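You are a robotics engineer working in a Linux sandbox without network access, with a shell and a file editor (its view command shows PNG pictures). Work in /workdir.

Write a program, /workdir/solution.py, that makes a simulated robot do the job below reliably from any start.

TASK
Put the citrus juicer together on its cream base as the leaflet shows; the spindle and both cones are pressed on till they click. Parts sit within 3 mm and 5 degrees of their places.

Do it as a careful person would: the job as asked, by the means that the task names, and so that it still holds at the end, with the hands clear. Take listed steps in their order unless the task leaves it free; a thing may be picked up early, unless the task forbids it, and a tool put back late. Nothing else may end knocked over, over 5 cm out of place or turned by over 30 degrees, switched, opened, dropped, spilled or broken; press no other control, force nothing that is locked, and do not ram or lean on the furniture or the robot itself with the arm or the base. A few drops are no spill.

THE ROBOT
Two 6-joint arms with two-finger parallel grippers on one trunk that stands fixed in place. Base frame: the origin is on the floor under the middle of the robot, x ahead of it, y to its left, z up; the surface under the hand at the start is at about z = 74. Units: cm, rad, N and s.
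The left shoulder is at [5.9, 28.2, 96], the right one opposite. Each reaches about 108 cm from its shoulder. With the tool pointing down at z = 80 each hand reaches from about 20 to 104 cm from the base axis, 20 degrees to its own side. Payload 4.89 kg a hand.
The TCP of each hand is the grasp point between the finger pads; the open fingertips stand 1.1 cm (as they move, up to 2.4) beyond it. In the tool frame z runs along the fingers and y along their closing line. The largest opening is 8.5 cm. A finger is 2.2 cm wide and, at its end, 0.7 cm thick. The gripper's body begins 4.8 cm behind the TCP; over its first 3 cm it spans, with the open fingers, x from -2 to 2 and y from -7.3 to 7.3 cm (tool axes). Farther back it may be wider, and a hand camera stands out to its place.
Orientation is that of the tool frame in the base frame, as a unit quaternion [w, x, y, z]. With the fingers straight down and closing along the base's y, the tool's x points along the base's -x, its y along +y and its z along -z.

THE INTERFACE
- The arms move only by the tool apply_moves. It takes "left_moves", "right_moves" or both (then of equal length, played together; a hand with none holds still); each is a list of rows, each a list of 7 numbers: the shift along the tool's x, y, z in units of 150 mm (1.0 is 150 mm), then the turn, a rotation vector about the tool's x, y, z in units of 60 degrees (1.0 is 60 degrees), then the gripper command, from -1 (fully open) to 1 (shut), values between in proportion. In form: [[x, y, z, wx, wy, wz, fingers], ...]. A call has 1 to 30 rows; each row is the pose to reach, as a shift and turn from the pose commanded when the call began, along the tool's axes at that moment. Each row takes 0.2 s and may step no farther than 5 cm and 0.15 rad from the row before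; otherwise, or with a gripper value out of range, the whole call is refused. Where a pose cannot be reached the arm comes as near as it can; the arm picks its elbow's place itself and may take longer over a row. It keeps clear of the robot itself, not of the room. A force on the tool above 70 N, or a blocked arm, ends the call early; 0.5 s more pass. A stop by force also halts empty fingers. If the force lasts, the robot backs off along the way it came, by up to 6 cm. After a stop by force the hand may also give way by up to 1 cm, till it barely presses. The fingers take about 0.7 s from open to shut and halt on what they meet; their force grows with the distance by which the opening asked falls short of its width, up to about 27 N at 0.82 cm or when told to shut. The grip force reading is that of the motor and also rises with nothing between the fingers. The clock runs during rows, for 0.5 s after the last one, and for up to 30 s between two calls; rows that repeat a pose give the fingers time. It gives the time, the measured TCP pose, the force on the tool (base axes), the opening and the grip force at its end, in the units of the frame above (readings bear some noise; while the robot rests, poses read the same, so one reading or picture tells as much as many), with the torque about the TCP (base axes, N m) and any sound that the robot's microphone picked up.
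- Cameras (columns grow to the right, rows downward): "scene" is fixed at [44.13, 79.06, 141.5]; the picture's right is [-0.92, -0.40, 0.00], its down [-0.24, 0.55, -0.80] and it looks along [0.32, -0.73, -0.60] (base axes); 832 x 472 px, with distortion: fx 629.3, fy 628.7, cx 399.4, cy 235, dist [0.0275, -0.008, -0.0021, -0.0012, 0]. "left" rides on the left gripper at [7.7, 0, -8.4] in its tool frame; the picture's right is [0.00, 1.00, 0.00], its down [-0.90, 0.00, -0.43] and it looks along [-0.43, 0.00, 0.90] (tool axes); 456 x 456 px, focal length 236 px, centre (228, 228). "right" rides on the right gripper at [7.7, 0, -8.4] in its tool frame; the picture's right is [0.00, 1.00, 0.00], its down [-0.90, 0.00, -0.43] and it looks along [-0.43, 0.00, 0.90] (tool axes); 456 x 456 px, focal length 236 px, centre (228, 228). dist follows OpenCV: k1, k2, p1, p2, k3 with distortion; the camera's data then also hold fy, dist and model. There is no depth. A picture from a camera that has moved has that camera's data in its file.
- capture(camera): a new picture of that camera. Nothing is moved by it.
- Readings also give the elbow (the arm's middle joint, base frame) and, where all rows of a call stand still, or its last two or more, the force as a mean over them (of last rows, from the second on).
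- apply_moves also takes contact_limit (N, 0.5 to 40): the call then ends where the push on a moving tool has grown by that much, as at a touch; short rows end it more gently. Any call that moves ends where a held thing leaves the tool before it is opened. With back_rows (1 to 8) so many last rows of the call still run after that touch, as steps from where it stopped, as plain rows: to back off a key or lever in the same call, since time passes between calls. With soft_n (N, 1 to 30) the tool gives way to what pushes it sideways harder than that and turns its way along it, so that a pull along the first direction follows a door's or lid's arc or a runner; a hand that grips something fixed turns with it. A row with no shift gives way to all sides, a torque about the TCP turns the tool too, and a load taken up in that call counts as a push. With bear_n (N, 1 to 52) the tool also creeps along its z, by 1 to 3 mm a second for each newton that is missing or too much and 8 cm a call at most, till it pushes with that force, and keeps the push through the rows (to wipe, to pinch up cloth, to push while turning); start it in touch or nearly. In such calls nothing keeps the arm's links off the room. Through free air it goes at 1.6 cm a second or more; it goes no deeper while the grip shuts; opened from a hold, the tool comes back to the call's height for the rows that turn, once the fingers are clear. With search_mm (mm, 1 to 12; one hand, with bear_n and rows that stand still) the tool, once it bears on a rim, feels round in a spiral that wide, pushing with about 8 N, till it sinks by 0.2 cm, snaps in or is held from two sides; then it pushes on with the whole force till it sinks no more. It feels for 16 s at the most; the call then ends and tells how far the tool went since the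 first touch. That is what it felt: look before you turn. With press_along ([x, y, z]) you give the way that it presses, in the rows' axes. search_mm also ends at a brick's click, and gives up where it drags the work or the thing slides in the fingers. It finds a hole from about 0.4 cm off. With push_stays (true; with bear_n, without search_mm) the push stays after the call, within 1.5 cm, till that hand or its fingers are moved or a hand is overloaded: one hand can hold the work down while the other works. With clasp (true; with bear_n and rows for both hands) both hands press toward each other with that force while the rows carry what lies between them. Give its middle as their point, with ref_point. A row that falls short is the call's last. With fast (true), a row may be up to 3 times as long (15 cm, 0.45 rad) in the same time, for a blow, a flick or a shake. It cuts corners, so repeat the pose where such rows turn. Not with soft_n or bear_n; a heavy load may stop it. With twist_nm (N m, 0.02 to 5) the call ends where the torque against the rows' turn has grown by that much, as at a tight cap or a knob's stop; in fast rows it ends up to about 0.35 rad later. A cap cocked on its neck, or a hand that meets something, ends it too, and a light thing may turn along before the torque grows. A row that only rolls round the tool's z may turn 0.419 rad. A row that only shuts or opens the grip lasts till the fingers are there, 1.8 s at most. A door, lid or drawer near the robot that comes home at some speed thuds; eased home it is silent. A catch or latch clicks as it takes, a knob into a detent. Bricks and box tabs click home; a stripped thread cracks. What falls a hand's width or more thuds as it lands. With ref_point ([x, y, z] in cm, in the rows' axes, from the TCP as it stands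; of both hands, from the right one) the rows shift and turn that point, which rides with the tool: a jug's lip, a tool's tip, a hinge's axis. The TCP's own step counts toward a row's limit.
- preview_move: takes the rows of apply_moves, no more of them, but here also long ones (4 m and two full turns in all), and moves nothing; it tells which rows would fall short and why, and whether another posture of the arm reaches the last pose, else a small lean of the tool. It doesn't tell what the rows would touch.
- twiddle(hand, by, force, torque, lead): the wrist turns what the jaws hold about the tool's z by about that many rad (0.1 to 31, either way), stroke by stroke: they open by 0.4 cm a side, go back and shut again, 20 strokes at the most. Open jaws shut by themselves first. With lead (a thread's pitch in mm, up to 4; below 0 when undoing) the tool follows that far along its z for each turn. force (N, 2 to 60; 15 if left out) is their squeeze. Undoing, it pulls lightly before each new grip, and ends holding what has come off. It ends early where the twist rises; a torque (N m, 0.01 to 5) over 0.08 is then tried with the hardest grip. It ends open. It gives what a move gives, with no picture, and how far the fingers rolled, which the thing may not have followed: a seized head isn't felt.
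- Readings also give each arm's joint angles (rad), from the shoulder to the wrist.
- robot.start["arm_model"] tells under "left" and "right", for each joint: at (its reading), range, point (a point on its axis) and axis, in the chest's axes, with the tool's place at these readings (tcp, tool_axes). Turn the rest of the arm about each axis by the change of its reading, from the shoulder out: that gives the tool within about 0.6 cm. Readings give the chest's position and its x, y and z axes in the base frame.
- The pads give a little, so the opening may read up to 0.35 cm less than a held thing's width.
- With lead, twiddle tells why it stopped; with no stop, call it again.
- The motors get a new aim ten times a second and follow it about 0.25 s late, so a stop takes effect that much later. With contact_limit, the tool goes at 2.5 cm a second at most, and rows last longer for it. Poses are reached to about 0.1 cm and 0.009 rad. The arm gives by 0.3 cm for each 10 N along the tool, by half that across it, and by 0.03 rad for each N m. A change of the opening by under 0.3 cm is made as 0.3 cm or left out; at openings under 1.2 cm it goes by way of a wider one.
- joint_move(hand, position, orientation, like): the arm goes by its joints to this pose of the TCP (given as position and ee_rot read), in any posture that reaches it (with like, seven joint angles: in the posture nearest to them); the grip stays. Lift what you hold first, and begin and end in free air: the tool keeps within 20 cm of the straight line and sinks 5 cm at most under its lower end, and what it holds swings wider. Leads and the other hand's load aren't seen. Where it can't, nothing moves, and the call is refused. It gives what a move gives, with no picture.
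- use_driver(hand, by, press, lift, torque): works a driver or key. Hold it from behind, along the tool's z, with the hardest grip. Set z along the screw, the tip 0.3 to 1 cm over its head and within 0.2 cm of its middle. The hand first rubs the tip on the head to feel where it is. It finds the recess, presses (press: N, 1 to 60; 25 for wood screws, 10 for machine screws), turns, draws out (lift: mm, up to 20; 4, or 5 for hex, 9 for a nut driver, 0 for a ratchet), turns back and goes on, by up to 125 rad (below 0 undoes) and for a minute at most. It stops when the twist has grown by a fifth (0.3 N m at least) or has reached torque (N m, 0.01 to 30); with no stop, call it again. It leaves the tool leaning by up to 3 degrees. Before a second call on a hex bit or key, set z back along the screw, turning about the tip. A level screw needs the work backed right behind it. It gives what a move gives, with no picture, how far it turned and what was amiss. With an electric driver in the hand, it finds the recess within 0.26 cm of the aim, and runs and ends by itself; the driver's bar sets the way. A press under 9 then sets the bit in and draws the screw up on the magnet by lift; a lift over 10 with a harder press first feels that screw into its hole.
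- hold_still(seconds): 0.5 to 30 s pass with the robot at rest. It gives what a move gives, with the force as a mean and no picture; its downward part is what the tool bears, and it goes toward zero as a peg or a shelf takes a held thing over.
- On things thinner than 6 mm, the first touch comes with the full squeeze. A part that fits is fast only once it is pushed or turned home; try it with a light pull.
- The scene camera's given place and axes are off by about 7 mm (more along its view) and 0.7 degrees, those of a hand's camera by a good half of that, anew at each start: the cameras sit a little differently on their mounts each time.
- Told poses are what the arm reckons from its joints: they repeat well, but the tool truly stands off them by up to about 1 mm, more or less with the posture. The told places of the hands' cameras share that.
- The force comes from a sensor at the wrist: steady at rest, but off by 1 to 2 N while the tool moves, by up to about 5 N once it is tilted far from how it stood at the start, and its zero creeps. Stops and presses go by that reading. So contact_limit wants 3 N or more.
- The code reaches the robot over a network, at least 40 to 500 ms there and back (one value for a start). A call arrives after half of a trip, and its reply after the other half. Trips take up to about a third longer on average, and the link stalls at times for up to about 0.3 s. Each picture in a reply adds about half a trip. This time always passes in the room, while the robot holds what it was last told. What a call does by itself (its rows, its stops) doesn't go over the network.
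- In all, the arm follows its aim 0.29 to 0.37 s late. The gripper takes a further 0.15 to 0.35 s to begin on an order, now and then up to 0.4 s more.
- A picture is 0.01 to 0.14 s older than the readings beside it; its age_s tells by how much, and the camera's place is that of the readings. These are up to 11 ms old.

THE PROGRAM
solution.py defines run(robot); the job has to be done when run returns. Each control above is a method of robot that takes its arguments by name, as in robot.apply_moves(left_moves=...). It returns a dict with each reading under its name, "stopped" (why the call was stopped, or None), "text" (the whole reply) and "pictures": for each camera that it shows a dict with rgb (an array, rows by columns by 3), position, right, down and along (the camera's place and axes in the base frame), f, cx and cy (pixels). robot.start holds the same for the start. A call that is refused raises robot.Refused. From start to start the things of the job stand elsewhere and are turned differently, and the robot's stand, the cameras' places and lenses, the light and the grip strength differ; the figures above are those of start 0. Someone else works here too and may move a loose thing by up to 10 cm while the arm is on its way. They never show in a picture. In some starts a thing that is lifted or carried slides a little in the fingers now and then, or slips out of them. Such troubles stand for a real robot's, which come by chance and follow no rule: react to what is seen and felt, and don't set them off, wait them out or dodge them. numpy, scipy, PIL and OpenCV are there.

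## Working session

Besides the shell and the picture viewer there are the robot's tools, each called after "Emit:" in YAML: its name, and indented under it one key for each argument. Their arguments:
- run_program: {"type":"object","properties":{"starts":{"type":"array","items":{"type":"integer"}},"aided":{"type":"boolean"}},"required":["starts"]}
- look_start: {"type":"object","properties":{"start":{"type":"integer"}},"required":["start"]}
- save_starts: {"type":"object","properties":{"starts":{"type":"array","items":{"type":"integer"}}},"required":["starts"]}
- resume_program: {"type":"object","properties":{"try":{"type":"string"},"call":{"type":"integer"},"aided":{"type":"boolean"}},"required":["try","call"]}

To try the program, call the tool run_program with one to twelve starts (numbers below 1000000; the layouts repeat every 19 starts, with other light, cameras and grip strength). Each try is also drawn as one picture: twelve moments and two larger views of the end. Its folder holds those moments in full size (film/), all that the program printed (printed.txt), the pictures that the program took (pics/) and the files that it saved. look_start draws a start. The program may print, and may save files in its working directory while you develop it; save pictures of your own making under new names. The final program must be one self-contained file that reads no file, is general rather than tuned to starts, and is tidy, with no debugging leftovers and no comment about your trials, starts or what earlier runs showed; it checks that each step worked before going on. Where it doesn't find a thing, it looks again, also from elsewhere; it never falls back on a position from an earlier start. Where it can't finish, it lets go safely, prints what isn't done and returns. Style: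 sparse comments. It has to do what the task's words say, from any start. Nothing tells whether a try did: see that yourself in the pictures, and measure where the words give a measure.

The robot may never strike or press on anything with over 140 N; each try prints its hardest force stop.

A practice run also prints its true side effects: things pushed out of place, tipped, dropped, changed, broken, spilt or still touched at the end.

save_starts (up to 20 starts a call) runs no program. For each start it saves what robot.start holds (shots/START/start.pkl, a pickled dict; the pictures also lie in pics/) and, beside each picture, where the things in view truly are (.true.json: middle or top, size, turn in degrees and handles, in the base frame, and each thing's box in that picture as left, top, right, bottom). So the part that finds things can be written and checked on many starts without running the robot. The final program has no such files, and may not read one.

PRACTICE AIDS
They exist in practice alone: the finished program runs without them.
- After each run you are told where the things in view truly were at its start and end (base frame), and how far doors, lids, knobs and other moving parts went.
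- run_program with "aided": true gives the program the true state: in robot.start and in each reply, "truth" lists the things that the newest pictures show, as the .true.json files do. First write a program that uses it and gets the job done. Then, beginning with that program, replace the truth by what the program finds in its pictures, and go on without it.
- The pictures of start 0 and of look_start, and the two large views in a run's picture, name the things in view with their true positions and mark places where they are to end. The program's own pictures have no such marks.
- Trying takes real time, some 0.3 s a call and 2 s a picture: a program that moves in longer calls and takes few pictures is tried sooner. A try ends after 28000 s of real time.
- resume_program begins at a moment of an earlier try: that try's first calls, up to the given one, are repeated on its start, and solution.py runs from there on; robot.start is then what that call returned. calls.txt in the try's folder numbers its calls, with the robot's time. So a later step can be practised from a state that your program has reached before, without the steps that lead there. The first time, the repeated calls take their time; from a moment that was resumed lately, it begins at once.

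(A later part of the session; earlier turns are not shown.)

View /workdir/tmp/m.png

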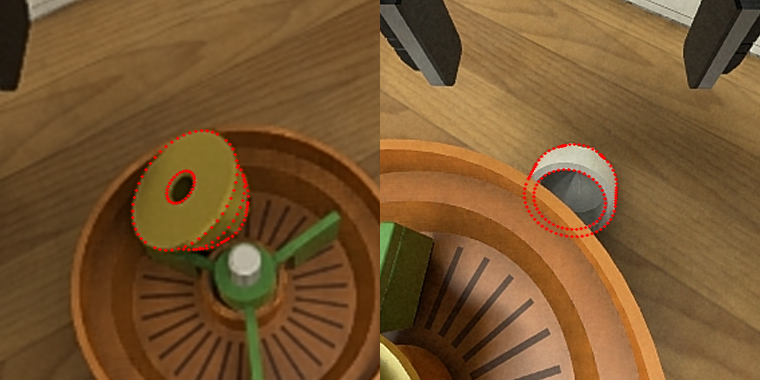

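```bash
cd /workdir && wc -l src/* && cat src/a_geom.py src/b_parts.py src/f_arm.py
```

```text
  105 src/a_geom.py
  163 src/b_parts.py
   79 src/c_vision.py
   86 src/d_fit.py
  213 src/e_find.py
  118 src/f_arm.py
  203 src/g_room.py
  410 src/h_job.py
   33 src/z_dev.py
   19 src/z_drop.txt
 1429 total
"""Assembles the citrus juicer with two arms, guided by the hand cameras and the wrist force."""
from contextlib import suppress
from copy import copy
from dataclasses import dataclass
from itertools import cycle, islice, product

import cv2
import numpy as np
from scipy.optimize import least_squares
from scipy.spatial.transform import Rotation

TABLE = 74.0
UP = np.array([0.0, 0.0, 1.0])
OPENING = 1.8  # how much wider than a part the fingers stand before they take it
HAND_CAMERA = np.array([8.2, 0.0, -10.1])


def unit(v):
    return v / np.maximum(np.linalg.norm(v, axis=-1, keepdims=True), 1e-9)


def turn(vector):
    return Rotation.from_rotvec(vector).as_matrix()


def circle(degrees):
    """Level unit vectors with these headings."""
    angle = np.radians(degrees)
    return np.stack([np.cos(angle), np.sin(angle), 0.0 * angle], -1)


def wrap(degrees):
    return (degrees + 180) % 360 - 180


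def heading(v):
    return np.degrees(np.arctan2(v[..., 1], v[..., 0]))


def level(v):
    return v * [1, 1, 0]


def pointing(yaw, lean=0.0):
    """Tool axes with the fingers down, leaning by `lean` degrees toward the heading `yaw`."""
    return Rotation.from_euler("ZY", [yaw, 180 - lean], degrees=True).as_matrix()


@dataclass
class Pose:
    p: np.ndarray
    R: np.ndarray

    def __matmul__(self, other):
        if isinstance(other, Pose):
            return Pose(self @ other.p, self.R @ other.R)
        return self.p + np.asarray(other) @ self.R.T

    def __add__(self, shift):
        return Pose(self.p + shift, self.R)

    def __sub__(self, shift):
        return Pose(self.p - shift, self.R)

    @property
    def inverse(self):
        return Pose(-self.R.T @ self.p, self.R.T)

    @property
    def tilt(self):
        return np.degrees(np.arccos(np.clip(self.R[2, 2], -1, 1)))


def upright(x, y, z=TABLE, yaw=0.0):
    return Pose(np.array([x, y, z], float), turn(UP * np.radians(yaw)))


def tipped(place, tilt, azimuth):
    """A pose whose z leans by `tilt` toward `azimuth`, with its y level."""
    return Pose(place, Rotation.from_euler("ZY", [azimuth, tilt], degrees=True).as_matrix())


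def fingertip(gap):
    """How far the fingertips stand beyond the TCP at this opening."""
    return float(np.interp(gap, [1.2, 2.6, 4, 5.5, 7, 8.5], [2.43, 2.4, 2.28, 2.03, 1.65, 1.1]))


def finger_hulls(gap):
    """Corners of the convex pieces of the fingers and palm, in the tool frame."""
    y, z = gap / 2, fingertip(gap)
    pad = [(y, z), (y + 0.7, z), (y + 1.45, z - 0.6), (y + 1.45, z - 3.9), (y, z - 3.9)]
    link = [(y, z - 3.5), (y + 1.5, z - 3.4), (y + 3.3, z - 4.3), (7.3, -7.0), (7.3, -9.0), (0.5, -8.0)]
    palm = [(0, -4.8), (2.0, -4.8), (3.8, -8.0), (0, -9.0)]
    return [np.array([(sx * half, sy * a, b) for a, b in outline for sx in (-1, 1)])
            for outline, half in ((pad, 1.15), (link, 1.9), (palm, 1.9)) for sy in (-1, 1)]


def hand_balls(gap):
    """Balls (x, y, z, radius) that fill the gripper, its camera and the wrist, in the tool frame."""
    y, z = gap / 2, fingertip(gap)
    finger = [(-0.6, y + 0.45, z - 0.55, 0.55), (0.6, y + 0.45, z - 0.55, 0.55), (0, y + 0.6, z - 1.8, 1.1),
              (0, y + 1.0, z - 3.3, 1.3), (0, y + 1.7, z - 5.3, 1.9), (0, 4.4 + 0.13 * gap, -7.5, 2.2)]
    body = [(0, 0, -7, 2.5), (-4.4, 0, -10.4, 2.3), (5.5, 0, -11.5, 1.8), (*HAND_CAMERA, 2.8)]
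    wrist = [(0, 0, -11, 4), (0, 0, -15, 4.2), (0, 0, -20, 4.6), (0, 0, -25, 5)]
    return np.vstack([finger, np.array(finger) * [1, -1, 1, 1], body, wrist])


FACES = circle(np.arange(-90, 91, 15))[:, :2]


class Shape:
    """A solid of revolution. Outline corners are (radius, height), with a third item where they show as a ring."""

    def __init__(self, outline, clear=False, bowl=False, lines=()):
        self.corners = np.array([corner[:2] for corner in outline], float)
        self.rings = [i for i, corner in enumerate(outline) if len(corner) > 2]
        self.clear, self.bowl = clear, bowl
        self.lines = np.array(lines, float).reshape(-1, 2, 3)
        ends = self.lines.reshape(-1, 3)
        spokes = np.column_stack([np.hypot(ends[:, 0], ends[:, 1]), ends[:, 2]])
        self.hull = np.vstack([self.corners, spokes, spokes * [1, 0]])
        self.radius, self.height = self.hull.max(0)

    def distance(self, points, hollow=False):
        """How far each point is from the convex hull at the least; with `hollow`, from the walls of a bowl."""
        flat = np.stack([np.hypot(points[..., 0], points[..., 1]), points[..., 2]], -1)
        if not (hollow and self.bowl):
            return (flat @ FACES.T - (self.hull @ FACES.T).max(0)).max(-1)
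        away, walls = flat[..., None, :] - self.corners[:-1], np.diff(self.corners, axis=0)
        shares = np.clip((away * walls).sum(-1) / (walls * walls).sum(-1), 0, 1)
        return np.linalg.norm(away - shares[..., None] * walls, axis=-1).min(-1)

    def cloud(self):
        """Points spread over the rims and the underside."""
        rims = [self.hull[i] for i in set((self.hull @ FACES[::2].T).argmax(0))]
        rims += [(r, 0) for r in np.arange(0, self.radius - 1.5, 2)]
        return np.vstack([r * circle(np.linspace(0, 360, int(2 + 3 * r), endpoint=False)) + z * UP for r, z in rims])

    def hides(self, points, eye):
        """Whether the solid lies between each point and the eye."""
        if self.clear:
            return np.zeros(len(points), bool)
        ray = eye - points
        rise = np.where(np.abs(ray[:, 2:]) < 1e-3, 1e-3, ray[:, 2:])
        (r, z), (dr, dz) = self.corners[:-1].T, np.diff(self.corners, axis=0).T
        s0, s1 = (z - points[:, 2:]) / rise, dz / rise
        h0, h1 = points[:, None, :2] + s0[..., None] * ray[:, None, :2], s1[..., None] * ray[:, None, :2]
        a, b, c = (h1 * h1).sum(2) - dr * dr, (h0 * h1).sum(2) - r * dr, (h0 * h0).sum(2) - r * r
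        a = np.where(np.abs(a) < 1e-9, 1e-9, a)
        square = b * b - a * c
        u = (np.array([-1, 1])[:, None, None] * np.sqrt(np.abs(square)) - b) / a
        ahead = (s0 + u * s1) * np.linalg.norm(ray, axis=1, keepdims=True) > 0.12
        return ((square > 0) & (u >= 0) & (u <= 1) & ahead).any((0, 2))

    def edges(self, eye):
        """Points and tangents of the rings and contours that an eye at this place sees."""
        points, tangents = [], []
        faces = np.diff(self.corners, axis=0)
        for i, (r, z) in enumerate(self.corners[1:-1], 1):
            angles = np.linspace(0, 360, int(22 + 10 * r), endpoint=False)
            if i not in self.rings:
                out = circle(angles) @ eye - r
                below, above = (dz * out - dr * (eye[2] - z) > 0 for dr, dz in faces[i - 1:i + 1])
                angles = angles[(below != above) & (r > 0.8 * self.corners[self.corners[:, 1] >= z, 0].max())]
            points.append(r * circle(angles) + z * UP)
            tangents.append(circle(angles + 90))
        lines = list(self.lines)
        away, bearing = np.hypot(*eye[:2]), np.degrees(np.arctan2(eye[1], eye[0]))
        for (r, z), (dr, dz) in zip(self.corners, faces):
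            cosine = (r + dr / dz * (eye[2] - z)) / max(away, 1e-3) if dz > 0.35 else 1
            if abs(cosine) < 0.9:
                for side in circle(bearing + np.array([-1, 1]) * np.degrees(np.arccos(cosine))):
                    lines.append((r * side + z * UP, (r + dr) * side + (z + dz) * UP))
        for a, b in lines:
            count = int(2 + 2.5 * np.linalg.norm(b - a))
            points.append(a + (np.arange(count)[:, None] + 0.5) / count * (b - a))
            tangents.append(np.tile(unit(b - a), (count, 1)))
        points, tangents = np.vstack(points), np.vstack(tangents)
        seen = ~self.hides(points, eye)
        return points[seen], tangents[seen]


class Group:
    """Shapes that are fitted as one, each with its pose in the group."""

    def __init__(self, members):
        self.members = members

    def edges(self, eye):
        points, tangents = [], []
        for shape, pose in self.members:
            own, along = shape.edges(pose.inverse @ eye)
            points.append(pose @ own)
            tangents.append(along @ pose.R.T)
        points, tangents = np.vstack(points), np.vstack(tangents)
        seen = ~hidden(points, eye, self.members)
        return points[seen], tangents[seen]


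def hidden(points, eye, solids):
    covered = np.zeros(len(points), bool)
    for shape, pose in solids:
        covered |= shape.hides(pose.inverse @ points, pose.inverse @ eye)
    return covered


RING = True
BLADE = np.array([[(1.5, side, 2.25), (4.7, side, 2.25)] for side in (-0.16, 0.16)])
SHAPES = {
    "base": Shape([(0, 0), (7.3, 0), (7.23, 3.92, RING), (7, 5.95), (6.52, 6.81), (1.13, 6.88, RING),
                   (1.17, 8.98, RING), (0.78, 9.21, RING), (0.72, 9.07), (0.65, 7), (0, 7)]),
    "jug": Shape([(1.22, 0), (5.93, 0, RING), (6.82, 6.44, RING), (6.51, 6.46, RING), (5.88, 0.14), (1.54, 0.4),
                  (1.55, 2.94, RING), (1.24, 2.94, RING), (1.22, 0)], clear=True, bowl=True),
    "spindle": Shape([(0, 0), (0.58, 0, RING), (0.61, 6.9), (0.98, 6.91), (1.01, 7.78, RING), (0.61, 7.78),
                      (0.61, 10.73, RING), (0, 10.9)]),
    "sieve": Shape([(1.1, 0), (5.76, 0), (6.1, 2.28), (6.92, 2.21), (6.93, 2.25, RING), (6.09, 2.26, RING),
                    (5.56, 0.36, RING), (1.42, 0.5), (1.29, 2.47), (1.06, 2.46, RING), (1.1, 0)], bowl=True),
    "basket": Shape([(1.5, 0), (5.1, 0), (5.7, 1.65), (6.89, 1.41), (6.9, 3.36, RING), (6.58, 3.36, RING), (6.5, 2.3),
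                     (5.63, 1.77, RING), (5, 0.37, RING), (1.73, 0.6), (1.72, 2.8), (1.46, 2.47, RING), (1.5, 0)],
                    bowl=True),
    "paddle": Shape([(0.65, 1.8), (1.2, 1.8), (1.21, 3.2, RING), (0.64, 3.2, RING), (0.65, 1.8)],
                    lines=[BLADE @ turn(UP * np.radians(angle)).T for angle in (0, 120, 240)]),
    "small cone": Shape([(0, 1.6), (0.7, 1.6), (0.75, 0, RING), (2.7, 0), (2.71, 0.3, RING), (2.19, 0.28, RING),
                         (2.22, 1.5, RING), (1.88, 2.25), (1.18, 3.12), (0, 3.76)]),
    "large cone": Shape([(0, 3), (2.3, 1.4), (2.3, 0, RING), (2.92, 0), (2.92, 2.06), (2.41, 3.27), (1.63, 4.25),
                         (0, 5.67)]),
    "lid": Shape([(6.3, 0), (6.3, 0.8), (7.37, 0.99), (7.37, 1.02, RING), (6.81, 1.4), (5.89, 5.9, RING), (3.46, 8.07),
                  (1.08, 7.89, RING), (1.3, 9.82, RING), (0, 10)]),
    "block": Shape([(0, 0), (3.49, 0), (3.49, 3.17, RING), (0.73, 3.27, RING), (0.75, 0.6), (0, 0.6)]),
    "handle": Shape([(0, 1.2), (1.3, 1.2), (1.3, 6.0), (0, 6.0)], clear=True),
}
HANDLE_PLACES = [upright(r, 0, 0) for r in (7.8, 9.9)]
HANDLE_BAR = np.array([(8.0, 5.0), (8.8, 5.0), (9.6, 4.8), (10.3, 4.1)])
IN_BLOCK = upright(0, 0, 0.6)


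@dataclass(frozen=True)
class Part:
    colour: tuple  # brightness, warmth and greenness, each against the counter's wood
    probes: tuple  # rings (radius, height) where that colour shows from above
    contrast: float  # least edge strength of a true outline
    seat: float = 0.0  # height of the foot above the counter, once assembled
    leeway: float = 0.0  # if it comes to rest farther above its seat than this, it has caught on a rim
    tips: float = 0.0  # height of the fingertips above the foot, when gripped
    width: float = 0.0  # width at the grip
    clicks: bool = False
    period: int = 0  # turn after which it looks the same again; 0 if it is round
    tumbles: tuple = (10, 22, 35, 48)  # tilts at which it can come to lie or lean
    sway: tuple = (0, 0.02, 0)  # how far it tends to swing between the pads


PARTS = {
    "base": Part((0.53, -0.17, 0.01), ((3, 7), (5.5, 7)), 0.42),
    "jug": Part((0.0, -0.12, 0.0), ((3.2, 3), (5, 5)), 0.2, 7.0, 1.0, 0.8, 3.1, period=360, sway=(0, 0.01, 0)),
    "spindle": Part((0.46, -0.19, 0.0), ((0.2, 10.5), (0.7, 7.7)), 0.28, 7.0, 1.1, 8.05, 1.2, True,
                    tumbles=(55, 70, 87, 105, 120)),
    "sieve": Part((0.15, -0.19, 0.0), ((3.5, 0.5), (6.4, 2.5)), 0.4, 11.5, 0.8, 0.8, 2.75),
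    "basket": Part((-0.15, 0.11, -0.06), ((3.5, 0.6), (6, 2.3)), 0.38, 12.3, 0.7, 0.85, 3.5),
    "paddle": Part((-0.14, -0.13, 0.29), ((0.92, 3.25),), 0.27, 13.0, 0.8, 2.35, 2.35, period=120,
                   sway=(0, 0.02, 0.03)),
    "small cone": Part((0.2, 0.05, 0.14), ((0.8, 3), (1.7, 1.8)), 0.3, 16.3, 0.8, 0.45, 4.3, True,
                       tumbles=(25, 110, 135)),
    "large cone": Part((0.5, -0.19, 0.0), ((1, 4.5), (2.2, 2.5)), 0.42, 16.6, 0.7, 0.35, 5.7, True,
                       tumbles=(25, 95, 125)),
    "lid": Part((0.13, -0.16, 0.01), ((3, 8), (5, 6)), 0.33, 14.9, 0.55, 8.5, 2.5, sway=(0.025, 0.025, 0)),
}
ORDER = list(PARTS)[1:]
LEAFLET_HEADING = -90


class Mishap(Exception):
    """An attempt went wrong in a way that another attempt may mend."""


class Unfinished(Exception):
    """The job cannot go on."""


@dataclass
class Posture:
    pan: np.ndarray  # heading of the arm's plane
    stretch: np.ndarray  # from the shoulder to the wrist
    twist: np.ndarray  # angle of the last joint
    balls: np.ndarray  # centres of balls that fill wrist and forearm
    possible: np.ndarray


class Arm:
    REACH = 81.0
    TWIST = 165
    GIRTHS = np.array([4.6, 4.6, 6.1, 6.1, 5.5, 5.5, 5.5])

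    def __init__(self, robot, name):
        self.robot, self.name = robot, name
        self.side = 1 if name == "left" else -1
        self.shoulder = np.array([6.0, 42.0 * self.side, 96.0])
        self.rest = Pose(np.array([45.0, 52.0 * self.side, 106.0]), pointing(10 * self.side))
        self.mount = np.zeros(6)
        self.command = -1.0
        self.clicked = False
        self.read(robot.start)

    def read(self, reply):
        w, x, y, z = reply[f"{self.name}_ee_rot"]
        self.pose = Pose(np.array(reply[f"{self.name}_position"], float), Rotation.from_quat([x, y, z, w]).as_matrix())
        self.gap = reply[f"{self.name}_finger_gap"]
        self.force = np.array(reply[f"{self.name}_ft_force"], float)
        self.clicked |= "snap" in reply["text"]

    def posture(self, poses):
        """How the arm stands at each of these poses."""
        p, axes = np.array([pose.p for pose in poses]), np.array([pose.R for pose in poses])
        x, z = axes[..., 0], axes[..., 2]
        hand = p - 24.2 * z
        away = np.maximum(np.linalg.norm(level(hand - self.shoulder), axis=1), 14)
        pan = heading(hand - self.shoulder) + self.side * np.degrees(np.arcsin(13.55 / away))
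        across = circle(pan + 90)
        link = unit(np.cross(z, across))
        inner, outer = hand - 10 * link, hand - 10 * link + 13.55 * self.side * across
        stretch, back = np.linalg.norm(self.shoulder - outer, axis=1), unit(self.shoulder - outer)
        bend = np.arccos(np.clip((stretch ** 2 - 270) / (78.4 * stretch), -1, 1))[:, None]
        forearm = np.cos(bend) * back + np.sin(bend) * np.cross(across, back)
        balls = np.stack([hand - 5 * link, inner - 2 * link, (inner + outer) / 2, outer + self.side * across,
                          outer + 7 * forearm, outer + 14 * forearm, outer + 22 * forearm], 1)
        twist = np.degrees(np.arctan2((np.cross(link, x) * z).sum(1), -(link * x).sum(1)))
        camera = np.linalg.norm(balls[:, 2:] - (p + axes @ HAND_CAMERA)[:, None], axis=2).min(1)
        possible = (stretch > 25) & (stretch < self.REACH) & (np.abs(twist) < self.TWIST) & (camera > 10.5)
        return Posture(pan, stretch, twist, balls, possible)

    def attitude(self, pose):
        """The tool's lean as a rotation vector, and its roll, counted so that it never passes the wrist's stop."""
        swing = unit(np.cross(-UP, pose.R[:, 2])) * np.arccos(np.clip(-pose.R[2, 2], -1, 1))
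        pan = self.posture([pose]).pan[0]
        return np.r_[swing, np.radians(pan + wrap(heading(-turn(-swing) @ pose.R[:, 0]) - pan))]

    def between(self, start, goal, step):
        a, b = self.attitude(start), self.attitude(goal)
        angle = np.linalg.norm((b - a)[:3]) + abs(b[3] - a[3])
        count = int(max(np.linalg.norm(goal.p - start.p) / step, angle / 0.12)) + 1
        shares = np.arange(1, count + 1)[:, None] / count
        places, attitudes = start.p + shares * (goal.p - start.p), a + shares * (b - a)
        axes = turn(attitudes[:, :3]) @ turn(attitudes[:, 3:] * UP) @ pointing(0)
        return [Pose(p, R) for p, R in zip(places, axes)]

    def send(self, poses, **options):
        steps = [self.pose.inverse @ pose for pose in poses]
        rows = [np.r_[step.p / 15, Rotation.from_matrix(step.R).as_rotvec() * 3 / np.pi, self.command].tolist()
                for step in steps]
        reply = self.robot.apply_moves(**{f"{self.name}_moves": rows}, **options)
        self.read(reply)
        if "left the tool" in (reply["stopped"] or ""):
            raise Mishap("it slipped out of the hand")
        return reply["stopped"]

    def move(self, goal, step=4.0, **options):
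        """Goes straight toward the goal and tells why it stopped early, if it did."""
        poses = self.between(self.pose, goal, step)
        for first in range(0, len(poses), 20):
            stopped = self.send(poses[first:first + 20], **options)
            if stopped:
                return stopped
        return None

    def go(self, goal, step=4.0, **options):
        stopped = self.move(goal, step, **options)
        if stopped or np.linalg.norm(self.pose.p - goal.p) > 0.8:
            raise Mishap(stopped or "the arm fell short")

    def grip(self, gap):
        self.command = float(np.clip(1 - gap / 4.25, -1, 1))
        self.send([self.pose])

    def look(self):
        return View(self.robot.capture(camera=self.name)["pictures"][self.name], self.pose, self.gap, self.mount)

    def leaning(self, pose, least=0):
        """This pose, leant outward no more than the reach calls for."""
        axis = circle(heading(pose.p - self.shoulder) - 90)
        poses = [Pose(pose.p, turn(np.radians(angle) * axis) @ pose.R) for angle in range(least, least + 36, 5)]
        return poses[np.argmin(np.maximum(self.posture(poses).stretch, self.REACH - 1.5))]

    def viewpoints(self, veer=0):
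        """Poses from which the camera takes in this arm's side of the counter; `veer` turns and shifts them."""
        return [Pose(np.array([x - abs(veer) / 10, y * self.side - veer / 5, z]), pointing(yaw * self.side + veer, lean))
                for x, y, z, yaw, lean in ((66, 36, 112, 0, 8), (84, 30, 108, 0, 15), (84, 10, 108, -20, 15),
                                           (60, 6, 112, 0, 0))]
```

```bash
cd /workdir && cat src/g_room.py
```

```text
class Room:
    """Where things stand, and ways for an arm that keep clear of them."""

    MARGIN = 1.5

    def __init__(self):
        self.poses = {}
        self.stack = ["base"]
        self.tried = []  # grasps made so far, each as a part's name and the tool's pose
        self.clutter = np.full(GRID.shape[:2], 50, np.float32)
        self.counter = np.ones(GRID.shape[:2], bool)

    def solids(self, without=()):
        solids = [(SHAPES[name], pose) for name, pose in self.poses.items() if name not in without]
        if "jug" in self.poses and ("jug" not in without or "jug" in self.stack):
            solids += [(SHAPES["handle"], self.poses["jug"] @ place) for place in HANDLE_PLACES]
        return solids

    def around(self, name):
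        """The solids beside a part that stands as it was laid out."""
        return self.solids((name, "block") if name == "spindle" else (name,))

    def fit_stack(self, view, names, spread):
        """The base's pose as these parts of the stack show it, with their edge strength and share in view."""
        base, cover, span = self.poses["base"], self.solids((*names, "lid")), [spread, spread, 0, 0, 0, 0]
        shape = Group([(SHAPES[name], base.inverse @ self.poses[name]) for name in names])
        pose = refine([view], shape, search(view, shape, base, base, span, cover), base, span, cover, base)
        return pose, *support(view, shape, pose, cover)

    def move_stack(self, base):
        shift = base.p - self.poses["base"].p
        for name in self.stack:
            self.poses[name] += shift

    def seat(self, name, yaw=LEAFLET_HEADING):
        x, y, z = self.poses["base"].p
        return upright(x, y, z + PARTS[name].seat, yaw)

    def on_stack(self, pose, within=8):
        return np.linalg.norm(level(pose.p - self.poses["base"].p)) < within and pose.p[2] > TABLE + 5

    def on_axis(self, pose):
        return self.on_stack(pose, 1) and pose.tilt < 10

    def headroom(self, target):
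        """How far above its target a part is carried in or out."""
        if self.on_stack(target):
            return max(self.poses[name].p[2] + SHAPES[name].height for name in self.stack) + 2 - target.p[2]
        return 4.5 if 0.3 < target.p[2] - TABLE < 1 and target.tilt < 20 else 2.0

    def neighbour(self, name):
        """The loose part that is most in the way of this one, or None."""
        points = self.poses[name] @ SHAPES[name].cloud()
        gaps = {other: SHAPES[other].distance(self.poses[other].inverse @ points).min()
                for other in ORDER if other not in (name, "spindle", *self.stack)}
        return min((other for other in gaps if gaps[other] < 12), key=gaps.get, default=None)

    def before(self, name):
        """The room as it will be when this part's turn comes."""
        room = copy(self)
        room.stack = ["base"] + ORDER[:ORDER.index(name)]
        room.poses = {**self.poses, **{part: self.seat(part) for part in room.stack}}
        return room

    def map_counter(self, views):
        """Marks the bare wood, and the leaflet and whatever else stands along the back."""
        cells = GRID.reshape(-1, 3)
        drums = [(Shape([(0, 0), (shape.radius + 1, 0), (shape.radius + 1, shape.height + 1), (0, shape.height + 1)]),
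                  pose) for shape, pose in self.solids()]
        votes = np.zeros(GRID.shape[:2])
        for view in views:
            pixels = view.project(GRID)
            seen = view.sees(pixels) & ~hidden(cells, view.camera().p, drums).reshape(votes.shape)
            wood = view.sample(view.likeness((0, 0, 0), (0.8, 0.045, 0.02)), pixels) > 0.4
            votes += seen * np.where(wood, -1.5, 1)
        other = cv2.morphologyEx((votes > 0).astype(np.uint8), cv2.MORPH_OPEN, np.ones((7, 7), np.uint8))
        self.counter = cv2.distanceTransform(1 - other, cv2.DIST_L2, 5) > 20
        _, labels = cv2.connectedComponents(other * (GRID[..., 0] > 70))
        back = (labels > 0) & np.isin(labels, labels[GRID[..., 0] > 112])
        self.clutter = np.minimum(0.5 * cv2.distanceTransform((~back).astype(np.uint8), cv2.DIST_L2, 5), 50)

    def free_place(self, name):
        """An open place on the counter, within easy reach and near the part."""
        places = GRID[self.counter & (np.abs(GRID[..., 0] - 64) < 12) & (np.abs(GRID[..., 1]) < 40)]
        if not len(places):
            raise Unfinished("there is no free place on the counter")
        free = np.min([shape.distance(pose.inverse @ (places + UP)) for shape, pose in self.solids((name,))], 0)
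        far = np.linalg.norm(places - self.poses[name].p, axis=1)
        return places[np.argmax(np.minimum(free, SHAPES[name].radius + 9) - 0.05 * far)]

    def clearance(self, arm, poses, balls, without=()):
        """For each pose, how far the arm and these balls on its tool stay from everything; -inf if it can't be."""
        posture = arm.posture(poses)
        points = np.hstack([np.array([pose @ balls[:, :3] for pose in poses]), posture.balls])
        radii = np.r_[balls[:, 3], arm.GIRTHS]
        cells = np.clip((points - GRID[0, 0])[..., 1::-1] * 2, 0, np.array(GRID.shape[1::-1]) - 1)
        distance = np.maximum(View.sample(self.clutter, cells), points[..., 2] - TABLE - 28)
        for shape, pose in self.solids(without):
            distance = np.minimum(distance, shape.distance(pose.inverse @ points, hollow=True))
        above = (points[..., 2] - radii > TABLE + np.where(radii < 1.5, -0.3, 0.7)).all(1)
        return np.where(posture.possible & above, (distance - radii).min(1), -np.inf)

    def vantage(self, arm, place, height, veer):
        """The lowest clear pose over a place, from this height on."""
        axes = pointing(heading(place - arm.shoulder) + veer)
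        poses = [arm.leaning(Pose(place + z * UP, axes)) for z in np.arange(height, 42, 2)]
        return poses[np.argmax(self.clearance(arm, poses, hand_balls(8.5)) > 2)]

    def route(self, arm, goal, balls, without=()):
        """The lowest way to the goal that rises, crosses and sinks clear of everything."""
        lifts = [arm.pose + height * UP for height in range(16)]
        start = lifts[np.argmax(self.clearance(arm, lifts, balls, without) > 0.3)]

        def passable(way, margin):
            poses = [pose for a, b in zip(way, way[1:]) for pose in arm.between(a, b, 2.0)]
            return self.clearance(arm, poses, balls, without).min() > margin

        def climbs(end, height):
            free = self.clearance(arm, [end], balls, without)[0]
            outward, inward = unit(level(end.p - self.poses["base"].p)), unit(level(arm.shoulder - end.p))
            for lean, aside, back in product((False, True), (0, 3, 6), (0, 6, 12)) if free > 0 else [(True, 0, 0)]:
                top = end + aside * outward + back * inward + (height - end.p[2]) * UP
                way = [end, end + aside * outward, arm.leaning(top) if lean else top]
                if passable(way, min(self.MARGIN, free - 0.2)):
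                    yield way

        for height in np.arange(max(start.p[2], goal.p[2]), 125, 2.5):
            for up, down in product(islice(climbs(start, height), 3), islice(climbs(goal, height), 3)):
                if passable([up[-1], down[-1]], self.MARGIN - 0.2):
                    return up + down[::-1]
        raise Mishap("there is no clear way")


@dataclass
class Plan:
    cost: float
    arm: Arm
    grasp: Pose  # the tool in the part's frame
    target: Pose  # where the part is to go


def grasps_of(name, pose, target):
    """Ways to take a part as it rests and to leave it at the target, each as the tool's pose in the part's frame."""
    part, lying = PARTS[name], pose.tilt > 45
    pads = np.vstack(finger_hulls(part.width)[:2])
    heights = (part.tips, 4, 2, 0, 9) if name == "spindle" and target.tilt > 45 else (part.tips,)
    yaws = heading(pose.inverse.R @ UP) + np.array([0, 180]) if lying else np.arange(0, 360, 10)
    skews = (0, 0.3, -0.3, 0.6, -0.6) if lying and name != "spindle" else (0,)
    for tips, yaw, lean, skew in product(heights, yaws, range(-150, 151, 5) if lying else range(-45, 46, 5), skews):
        axes, angle = pointing(yaw, lean), np.radians(lean)
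        height = tips + 1.1 * abs(np.sin(angle)) + 0.8 * max(np.cos(angle), 0)
        tool = pose @ Pose(height * UP - (fingertip(part.width) - 0.8) * axes[:, 2], axes)
        tool = shifted(tool, middle(name, pose), np.r_[0, 0, 0, skew * UP])
        grasp = pose.inverse @ (tool + max(TABLE + 0.2 - (tool @ pads)[:, 2].min(), 0) * UP)
        if tool.tilt > 114 and (target @ grasp).tilt > 114:
            yield grasp


def rise(name, pose, tool):
    """How far the hand has to rise for its fingertips to be clear of the part."""
    tips = tool @ hand_balls(PARTS[name].width)[:2, :3]
    return (pose @ SHAPES[name].cloud())[:, 2].max() - tips[:, 2].min() + 2


def plan_move(room, arms, name, target):
    """The easiest arm, grasp and heading for taking the part to the target, or None."""
    part, pose = PARTS[name], room.poses[name]
    balls, spins = hand_balls(part.width + OPENING), np.arange(0, 360, 10)

    def effort(arm, tools, place, height):
        without = (name, *room.stack) if room.on_axis(place) else (name,)
        poses = [tool + share * height * UP for share in (0, 0.5, 1) for tool in tools]
        free = room.clearance(arm, poses, balls, without).reshape(3, -1).min(0)
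        posture = arm.posture(poses[-len(tools):])
        cost = 12 * np.maximum(2.5 - free, 0) + 3 * np.maximum(posture.stretch - 77, 0) + np.abs(posture.twist) / 25
        return np.where(free > 0.3, cost + [(180 - tool.tilt) / 3 for tool in tools], np.inf)

    def repeats(tool):
        return sum(other == name and np.linalg.norm(tool.p - old.p) < 2 and np.trace(tool.R.T @ old.R) > 2.9
                   for other, old in room.tried)

    grasps = list(grasps_of(name, pose, target))
    if not grasps:
        return None
    tools = [pose @ grasp for grasp in grasps]
    height = rise(name, pose, max(tools, key=lambda tool: tool.tilt)) + 3
    awkward = [(180 - grasp.tilt) / 3 + 150 * abs(grasp.R[2, 1]) + 5 * repeats(pose @ grasp) for grasp in grasps]
    takes = [(cost, arm, grasp) for arm in arms
             for cost, grasp in zip(effort(arm, tools, pose, height) + awkward, grasps)]
    targets = [Pose(target.p, turn(np.radians(spin) * UP) @ target.R) for spin in spins]
    askew = np.abs(wrap(spins)) / 3 * (target.tilt > 45)
    if part.period and room.on_stack(target):
        askew = 25 * (spins % part.period != 0)
    best = Plan(np.inf, None, None, None)
    for cost, arm, grasp in sorted(takes, key=lambda take: take[0]):
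        if cost >= best.cost:
            break
        costs = cost + askew + effort(arm, [place @ grasp for place in targets], target, room.headroom(target))
        if costs.min() < best.cost:
            best = Plan(costs.min(), arm, grasp, targets[costs.argmin()])
    return best if best.arm else None
```

```bash
cd /workdir && cat src/h_job.py
```

```text
VEERS = (0, 35, -35)
FEELERS = np.vstack([np.zeros(3), 0.11 * circle(np.arange(0, 360, 60)), 0.24 * circle(np.arange(15, 360, 30))])


@dataclass
class Load:
    name: str
    arm: Arm
    held: Pose  # the part in the tool's frame
    origin: Pose  # where it was taken from


class Job:
    def __init__(self, robot):
        self.arms = [Arm(robot, "left"), Arm(robot, "right")]
        self.room = Room()
        self.load = None
        self.clicked = set()
        self.veers = cycle(VEERS)

    # Moving about

    def nearest_arms(self, place):
        return sorted(self.arms, key=lambda arm: np.linalg.norm(arm.shoulder - place))

    def travel(self, arm, goal):
        for other in self.arms:
            if other is not arm and np.linalg.norm(other.pose.p - other.rest.p) > 2:
                self.follow(other, other.rest)
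        self.follow(arm, goal)

    def follow(self, arm, goal):
        balls, without, step = hand_balls(arm.gap), (), 4.0
        if self.load and self.load.arm is arm:
            name = self.load.name
            points = SHAPES[name].cloud()
            if name == "jug":
                points = np.vstack([points] + [place @ SHAPES["handle"].cloud() for place in HANDLE_PLACES])
            balls = np.vstack([balls, np.pad(self.load.held @ points, ((0, 0), (0, 1)))])
            without, step = (name,), 2.5
        for pose in self.room.route(arm, goal, balls, without):
            if len(arm.between(arm.pose, pose, 0.3)) > 1:
                arm.go(pose, step)

    # Finding things

    def survey(self):
        self.arms[1].go(self.arms[1].rest)
        views = []
        for arm in self.arms:
            views += self.calibrate(arm)
            arm.go(arm.pose + (104 - arm.pose.p[2]) * UP + 8 * unit(level(arm.shoulder - arm.pose.p)))
            arm.go(arm.rest)
        for name in sorted(ORDER, key=lambda name: -PARTS[name].contrast):
            self.enter(views, name, spot(views, name, self.room.around(name)))
        self.room.map_counter(views)
        for name in ORDER:
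            if name not in self.room.poses and not any(self.find(name, self.room.seat(name).p, veer) for veer in VEERS):
                raise Unfinished(f"the {name} is not to be found")

    def calibrate(self, arm):
        """Looks over the counter, then at the base from all sides to learn how the camera sits."""
        for veer in (0, 0, *VEERS):
            views = []
            for pose in arm.viewpoints(veer):
                arm.go(pose)
                views.append(arm.look())
            base = spot(views, "base", [])
            if base is None:
                continue
            close = [max(views, key=lambda view: support(view, SHAPES["base"], base)[1])]
            for roll, lean, height in ((0, 0, 27), (-100, 0, 17), (0, 20, 17), (60, 0, 15), (135, 0, 24)):
                yaw = heading(base.p - arm.shoulder) + roll * arm.side
                arm.go(arm.leaning(Pose(base.p + height * UP, pointing(yaw)), lean))
                close.append(arm.look())
            result = calibrate(close, base)
            if result:
                arm.mount, self.room.poses["base"] = result
                for view in views:
                    view.mount = arm.mount
                return views
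        raise Unfinished("the base is not to be found")

    def enter(self, views, name, pose):
        """Notes where a part was seen, if it was."""
        if pose is None:
            return False
        if name == "spindle" and pose.tilt < 20 and 0.4 < pose.p[2] - TABLE < 3:
            self.room.poses["block"] = pose @ IN_BLOCK.inverse
        self.room.poses[name] = with_handle(views, pose) if name == "jug" else pose
        return True

    def look_from(self, arm, pose):
        self.travel(arm, pose)
        if arm.command > -1:
            arm.grip(8.5)
        return arm.look()

    def find(self, name, near, veer=0):
        """Searches the counter for a part, beginning near this place."""
        room = self.room
        for arm in self.nearest_arms(near):
            for pose in sorted(arm.viewpoints(veer), key=lambda pose: np.linalg.norm(pose.p + [4, 0, 0] - near)):
                with suppress(Mishap):
                    views = [self.look_from(arm, pose)]
                    rough = spot(views, name, room.around(name)) or spot_askew(views, name, room.solids())
                    if self.enter(views, name, rough) and self.examine(name, veer):
                        return True
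                room.poses.pop(name, None)
        return False

    def examine(self, name, veer):
        """Makes sure of how a part rests, with two looks from close by."""
        room = self.room
        place = middle(name, room.poses[name]).p
        arm = self.nearest_arms(place)[0]
        views = [self.look_from(arm, room.vantage(arm, place, 10 + SHAPES[name].radius, veer + side))
                 for side in (-40, 40)]
        del room.poses[name]
        standing, askew = spot(views, name, room.around(name)), spot_askew(views, name, room.solids())
        if standing and askew and askew.tilt > 3:
            level_fit, askew_fit = (evidence(views, SHAPES[name], pose, room.solids()) for pose in (standing, askew))
            standing = standing if askew_fit < 1.2 * level_fit else None
        return self.enter(views, name, standing or askew)

    def find_stack(self, top, veer):
        """Finds the stack again if it has been moved, and returns two views of it from close above."""
        room = self.room
        arm = self.nearest_arms(room.poses["base"].p)[0]
        view = self.look_from(arm, room.vantage(arm, room.poses["base"].p, 36, veer))
        with suppress(Mishap):  # a part that lies on the stack hides it, or makes it seem a little shifted
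            self.sight_stack(view, 11, least=1.5)
        return [self.look_from(arm, room.vantage(arm, room.poses["base"].p, max(top, 17) + 11, veer + side))
                for side in (-35, 35)]

    def find_again(self, name):
        """Looks for a part on the stack and on the counter, first where it was last known to be."""
        room = self.room
        last = room.poses.pop(name, room.poses["base"])
        for veer in islice(self.veers, 3):
            views = self.find_stack(PARTS[name].seat + SHAPES[name].height, veer)
            if not room.on_stack(last) and self.find(name, last.p, veer):
                return
            if self.enter(views, name, spot_on_top(views, name, room.seat(name), room.solids())):
                return
            if room.on_stack(last) and self.find(name, last.p, veer):
                return
        raise Unfinished(f"the {name} is not to be found")

    def sight(self, arm, name):
        """Measures a loose part from close by."""
        view, guess, cover = arm.look(), self.room.poses[name], self.room.solids((name,))
        spin = 0.1 * (name == "paddle")
        if guess.tilt > 3 or self.room.on_stack(guess):
            guess = search(view, SHAPES[name], guess, middle(name, guess), [0.8, 0.8, 0, 0, 0, 0.1], cover)
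            frame = Pose(middle(name, guess).p, guess.R)
            pose = track(view, name, guess, np.zeros(6), [0.3, 0.3, 0.3, 0.05, 0.05, spin], cover, frame)
        else:
            tilt = 0.02 * (name == "spindle")
            pose = track(view, name, guess, [1, 1, 0, 0, 0, spin], [0.7, 0.7, 0.05, tilt, tilt, spin], cover)
        if pose is None:
            raise Mishap("it is not where it was")
        self.room.poses[name] = pose

    def sight_stack(self, view, spread, contrast=0.18, least=0.0):
        """Finds the stack by all its parts, then its axis by those that have no play."""
        room = self.room
        pose, strength, share = room.fit_stack(view, room.stack, spread)
        if strength < contrast and (share > 0.3 or not self.load):
            raise Mishap("the base is not where it was")
        if np.linalg.norm(pose.p - room.poses["base"].p) > least:
            room.move_stack(pose)
            firm = [name for name in room.stack if name == "base" or PARTS[name].clicks]
            room.move_stack(room.fit_stack(view, firm, min(spread, 0.4))[0])

    def inspect(self, arm, name):
        """Measures how a part sits once the hand has let go of it."""
        room = self.room
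        guess, spin = room.poses[name], 0.1 * (name == "paddle")
        pose = track(arm.look(), name, guess, [0.2, 0.2, 0.5, 0, 0, spin], [0.1, 0.1, 0.4, 0.03, 0.03, spin],
                     room.solids((name,)))
        if pose is None:
            raise Mishap("it is not in its place")
        room.poses[name] = pose

    def seated(self, name):
        """Whether a part is in its place; a little more play is let pass each time it has been taken."""
        pose, tries = self.room.poses[name], sum(part == name for part, _ in self.room.tried)
        off = pose.p - self.room.seat(name).p
        return np.hypot(*off[:2]) < min(0.18 + 0.03 * tries, 0.3) and abs(off[2]) < 0.35 and pose.tilt < 4

    # Handling

    def pick(self, name, plan):
        arm, part, poses = plan.arm, PARTS[name], self.room.poses
        self.room.tried.append((name, poses[name] @ plan.grasp))
        arm.grip(part.width + OPENING)
        clear = rise(name, poses[name], poses[name] @ plan.grasp) * UP
        self.travel(arm, poses[name] @ plan.grasp + clear + 3 * UP)
        self.sight(arm, name)
        arm.go(poses[name] @ plan.grasp + clear)
        self.sight(arm, name)
        arm.go(poses[name] @ plan.grasp + clear)
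        arm.go(poses[name] @ plan.grasp, 0.5, contact_limit=5)
        self.sight(arm, name)
        if np.linalg.norm((poses[name] @ plan.grasp).p - arm.pose.p) > 0.15:
            arm.go(poses[name] @ plan.grasp, 0.3, contact_limit=5)
        arm.grip(0)
        if not -0.4 < arm.gap - part.width < (1.4 if poses[name].tilt > 45 else 0.4):
            raise Mishap("the grip missed")
        held = arm.pose.inverse @ poses[name]
        self.load = Load(name, arm, held + [0, -(held @ (part.tips * UP))[1], 0], poses[name])
        arm.go(arm.pose + self.room.headroom(poses[name]) * UP, 1.0, contact_limit=8)

    def bring(self, target):
        """Carries the load over the target and measures how it has slid or swung in the hand."""
        load, room = self.load, self.room
        self.travel(load.arm, target @ load.held.inverse + (room.headroom(target) + 0.5) * UP)
        view, tool, sway = load.arm.look(), load.arm.pose, np.array(PARTS[load.name].sway)
        pads = upright(*tool @ ((fingertip(load.arm.gap) - 0.8) * UP), heading(tool.R[:, 1]) - 90)
        pose = track(view, load.name, tool @ load.held - 0.9 * UP, [0, 0, 1.6, *4 * sway], [0.07, 0.05, 1, *sway],
                     frame=pads) or tool @ load.held
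        load.held, room.poses[load.name] = tool.inverse @ pose, pose
        return view

    def lower(self, target):
        """Feels the load down, trying round about where it catches, and tells whether it reached the target."""
        arm, part, goal = self.load.arm, PARTS[self.load.name], target @ self.load.held.inverse
        limit = 4 if SHAPES[self.load.name].radius > 5 else 6
        idle, lowest, misses = arm.force, np.inf, 0
        while misses < len(FEELERS):
            aim = goal + FEELERS[misses]
            arm.go(aim + (arm.pose.p[2] - goal.p[2]) * UP)
            if not arm.move(aim - 1.2 * UP, 0.25, contact_limit=limit) or arm.gap < 0.6 * part.width:
                raise Mishap("it came to rest on nothing")
            if arm.pose.p[2] - goal.p[2] < part.leeway:
                return True
            give = np.clip(0.025 * level(arm.force - idle), -0.1, 0.1)
            if arm.pose.p[2] < lowest - 0.4:
                goal += level(arm.pose.p - goal.p) + give
                lowest, misses = arm.pose.p[2], 0
            else:
                goal += give
                misses += 1
                arm.go(arm.pose + 0.6 * UP)
        return False

    @staticmethod
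    def press(arm, force):
        """Pushes down little by little till something clicks, eases off, and returns the force that it came to."""
        start, idle = arm.pose, arm.force
        while not arm.clicked and (arm.force - idle)[2] < force and start.p[2] - arm.pose.p[2] < 1:
            if arm.move(arm.pose - 0.15 * UP):
                break
        push = max((arm.force - idle)[2], 0)
        arm.move(arm.pose + 0.03 * push * UP)
        return push

    def release(self, target):
        load, self.load = self.load, None
        self.room.poses[load.name] = target
        load.arm.grip(load.arm.gap + 1.5)
        load.arm.go(load.arm.pose + (rise(load.name, target, load.arm.pose) + 1) * UP, 1.5)

    def set_down(self, target):
        """Lowers the load till something bears it, and lets go."""
        arm = self.load.arm
        if not self.lower(target):
            arm.move(arm.pose - 2 * UP, 0.25, contact_limit=4)
        self.release(target)

    def put_on(self, name):
        """Takes the part from where it is to its seat."""
        room, part = self.room, PARTS[name]
        plan = plan_move(room, self.arms, name, room.seat(name))
        if plan is None or room.on_stack(room.poses[name]) and not room.on_axis(room.poses[name]):
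            return self.put_aside(name) or self.make_room(name)
        arm, yaw = plan.arm, heading(plan.target.R[:, 0])
        if not room.on_stack(room.poses[name]) and (plan.target @ plan.grasp).tilt > 140:
            self.travel(arm, plan.target @ plan.grasp + max(room.headroom(plan.target) + 2 - part.tips, 3) * UP)
            self.sight_stack(arm.look(), 1.5)
        self.pick(name, plan)
        view = self.bring(room.seat(name, yaw))
        self.sight_stack(view, 0.3 if SHAPES[name].radius < 5 else 0.03, 0.04 if name == "jug" else 0.18)
        arm.clicked = False
        if not self.lower(room.seat(name, yaw)):
            raise Mishap("it does not go in")
        if part.clicks:
            self.press(arm, 24)
            if arm.clicked:
                self.clicked.add(name)
        self.release(room.seat(name, yaw))
        self.inspect(arm, name)

    def put_aside(self, name):
        """Moves a part that is hard to take to an open place, and leaves it upright or else handy to take."""
        room = self.room
        place, tilt = room.free_place(name), room.poses[name].tilt
        toward = heading(self.nearest_arms(place)[0].shoulder - place)
        tilts = [87] if name == "spindle" else [0, 20, 35, tilt]
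        plans = (plan_move(room, self.arms, name, resting(name, place, tilt, toward)) for tilt in tilts)
        plan = next(filter(None, plans), None)
        if plan is None:
            return False
        self.pick(name, plan)
        self.bring(plan.target)
        self.set_down(plan.target)
        if plan.target.tilt > 5:
            self.find_again(name)
        return True

    def make_room(self, name):
        neighbour = self.room.neighbour(name)
        if neighbour is None:
            raise Mishap("it cannot be taken from where it is")
        self.persist(neighbour, self.put_aside)

    def push_home(self, name):
        """Presses on the top of a seated part with the closed fingertips."""
        seat = self.room.seat(name)
        arm, top = self.nearest_arms(seat.p)[0], seat.p + SHAPES[name].height * UP
        axes = arm.leaning(Pose(top + 7 * UP, pointing(heading(top - arm.shoulder)))).R
        touch = Pose(top - fingertip(0) * axes[:, 2], axes)
        self.travel(arm, touch + 3.5 * UP)
        self.sight_stack(arm.look(), 0.5)
        arm.grip(0.1)
        touch += self.room.seat(name).p - seat.p
        arm.go(touch + 1.5 * UP)
        arm.clicked = False
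        arm.move(touch - 0.6 * UP, 0.2, contact_limit=4)
        # What bears this much without a click is home already.
        if self.press(arm, 40) >= 40 or arm.clicked:
            self.clicked.add(name)
        arm.go(touch + 3.5 * UP)
        arm.grip(6)
        self.inspect(arm, name)

    def free_hands(self):
        """Puts back what is still held, and opens the fingers."""
        load = self.load
        if load:
            load.arm.grip(0)
            self.room.poses[load.name] = load.arm.pose @ load.held
            if load.arm.gap > 0.6 * PARTS[load.name].width:
                self.follow(load.arm, load.origin @ load.held.inverse + (self.room.headroom(load.origin) + 1.5) * UP)
                self.set_down(load.origin)
        self.load = None
        for arm in self.arms:
            if arm.command > 0.9:
                arm.grip(arm.gap + 1.5)
                arm.move(arm.pose + 4 * UP, 1.5)

    # The job

    def persist(self, name, step):
        """Repeats a step on a part till it reports the end, sorting things out after each mishap."""
        upset = False
        for _ in range(14):
            try:
                if upset:
                    self.free_hands()
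                    self.find_again(name)
                upset = False
                if step(name):
                    return
            except Mishap as mishap:
                print(f"{name}: {mishap}")
                upset = True
        raise Unfinished(f"the {name} would not go on")

    def make_handy(self, name):
        """Brings a part forward if the growing stack would bar the way to it."""
        plan = plan_move(self.room.before(name), self.arms, name, self.room.seat(name))
        if plan and plan.cost < 30:
            return True
        return not self.put_aside(name)

    def install(self, name):
        room = self.room
        if name in self.clicked or (self.seated(name) and not PARTS[name].clicks):
            pose = room.seat(name) if name in self.clicked else room.poses[name]
            room.poses[name] = upright(*pose.p[:2], room.seat(name).p[2], heading(pose.R[:, 0]))
            room.stack.append(name)
        elif self.seated(name):
            self.push_home(name)
        else:
            self.put_on(name)
        return name in room.stack

    def finish(self):
        with suppress(Mishap):
            self.free_hands()
        for arm in self.arms:
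            with suppress(Mishap):
                self.follow(arm, arm.rest)


def run(robot):
    job = Job(robot)
    try:
        job.survey()
        for name in ("small cone", "large cone"):
            job.persist(name, job.make_handy)
        for name in ORDER:
            job.persist(name, job.install)
    except (Unfinished, Mishap, robot.Refused) as trouble:
        print(f"Stopped: {trouble}. Not put on: {', '.join(name for name in ORDER if name not in job.room.stack)}.")
    job.finish()
```

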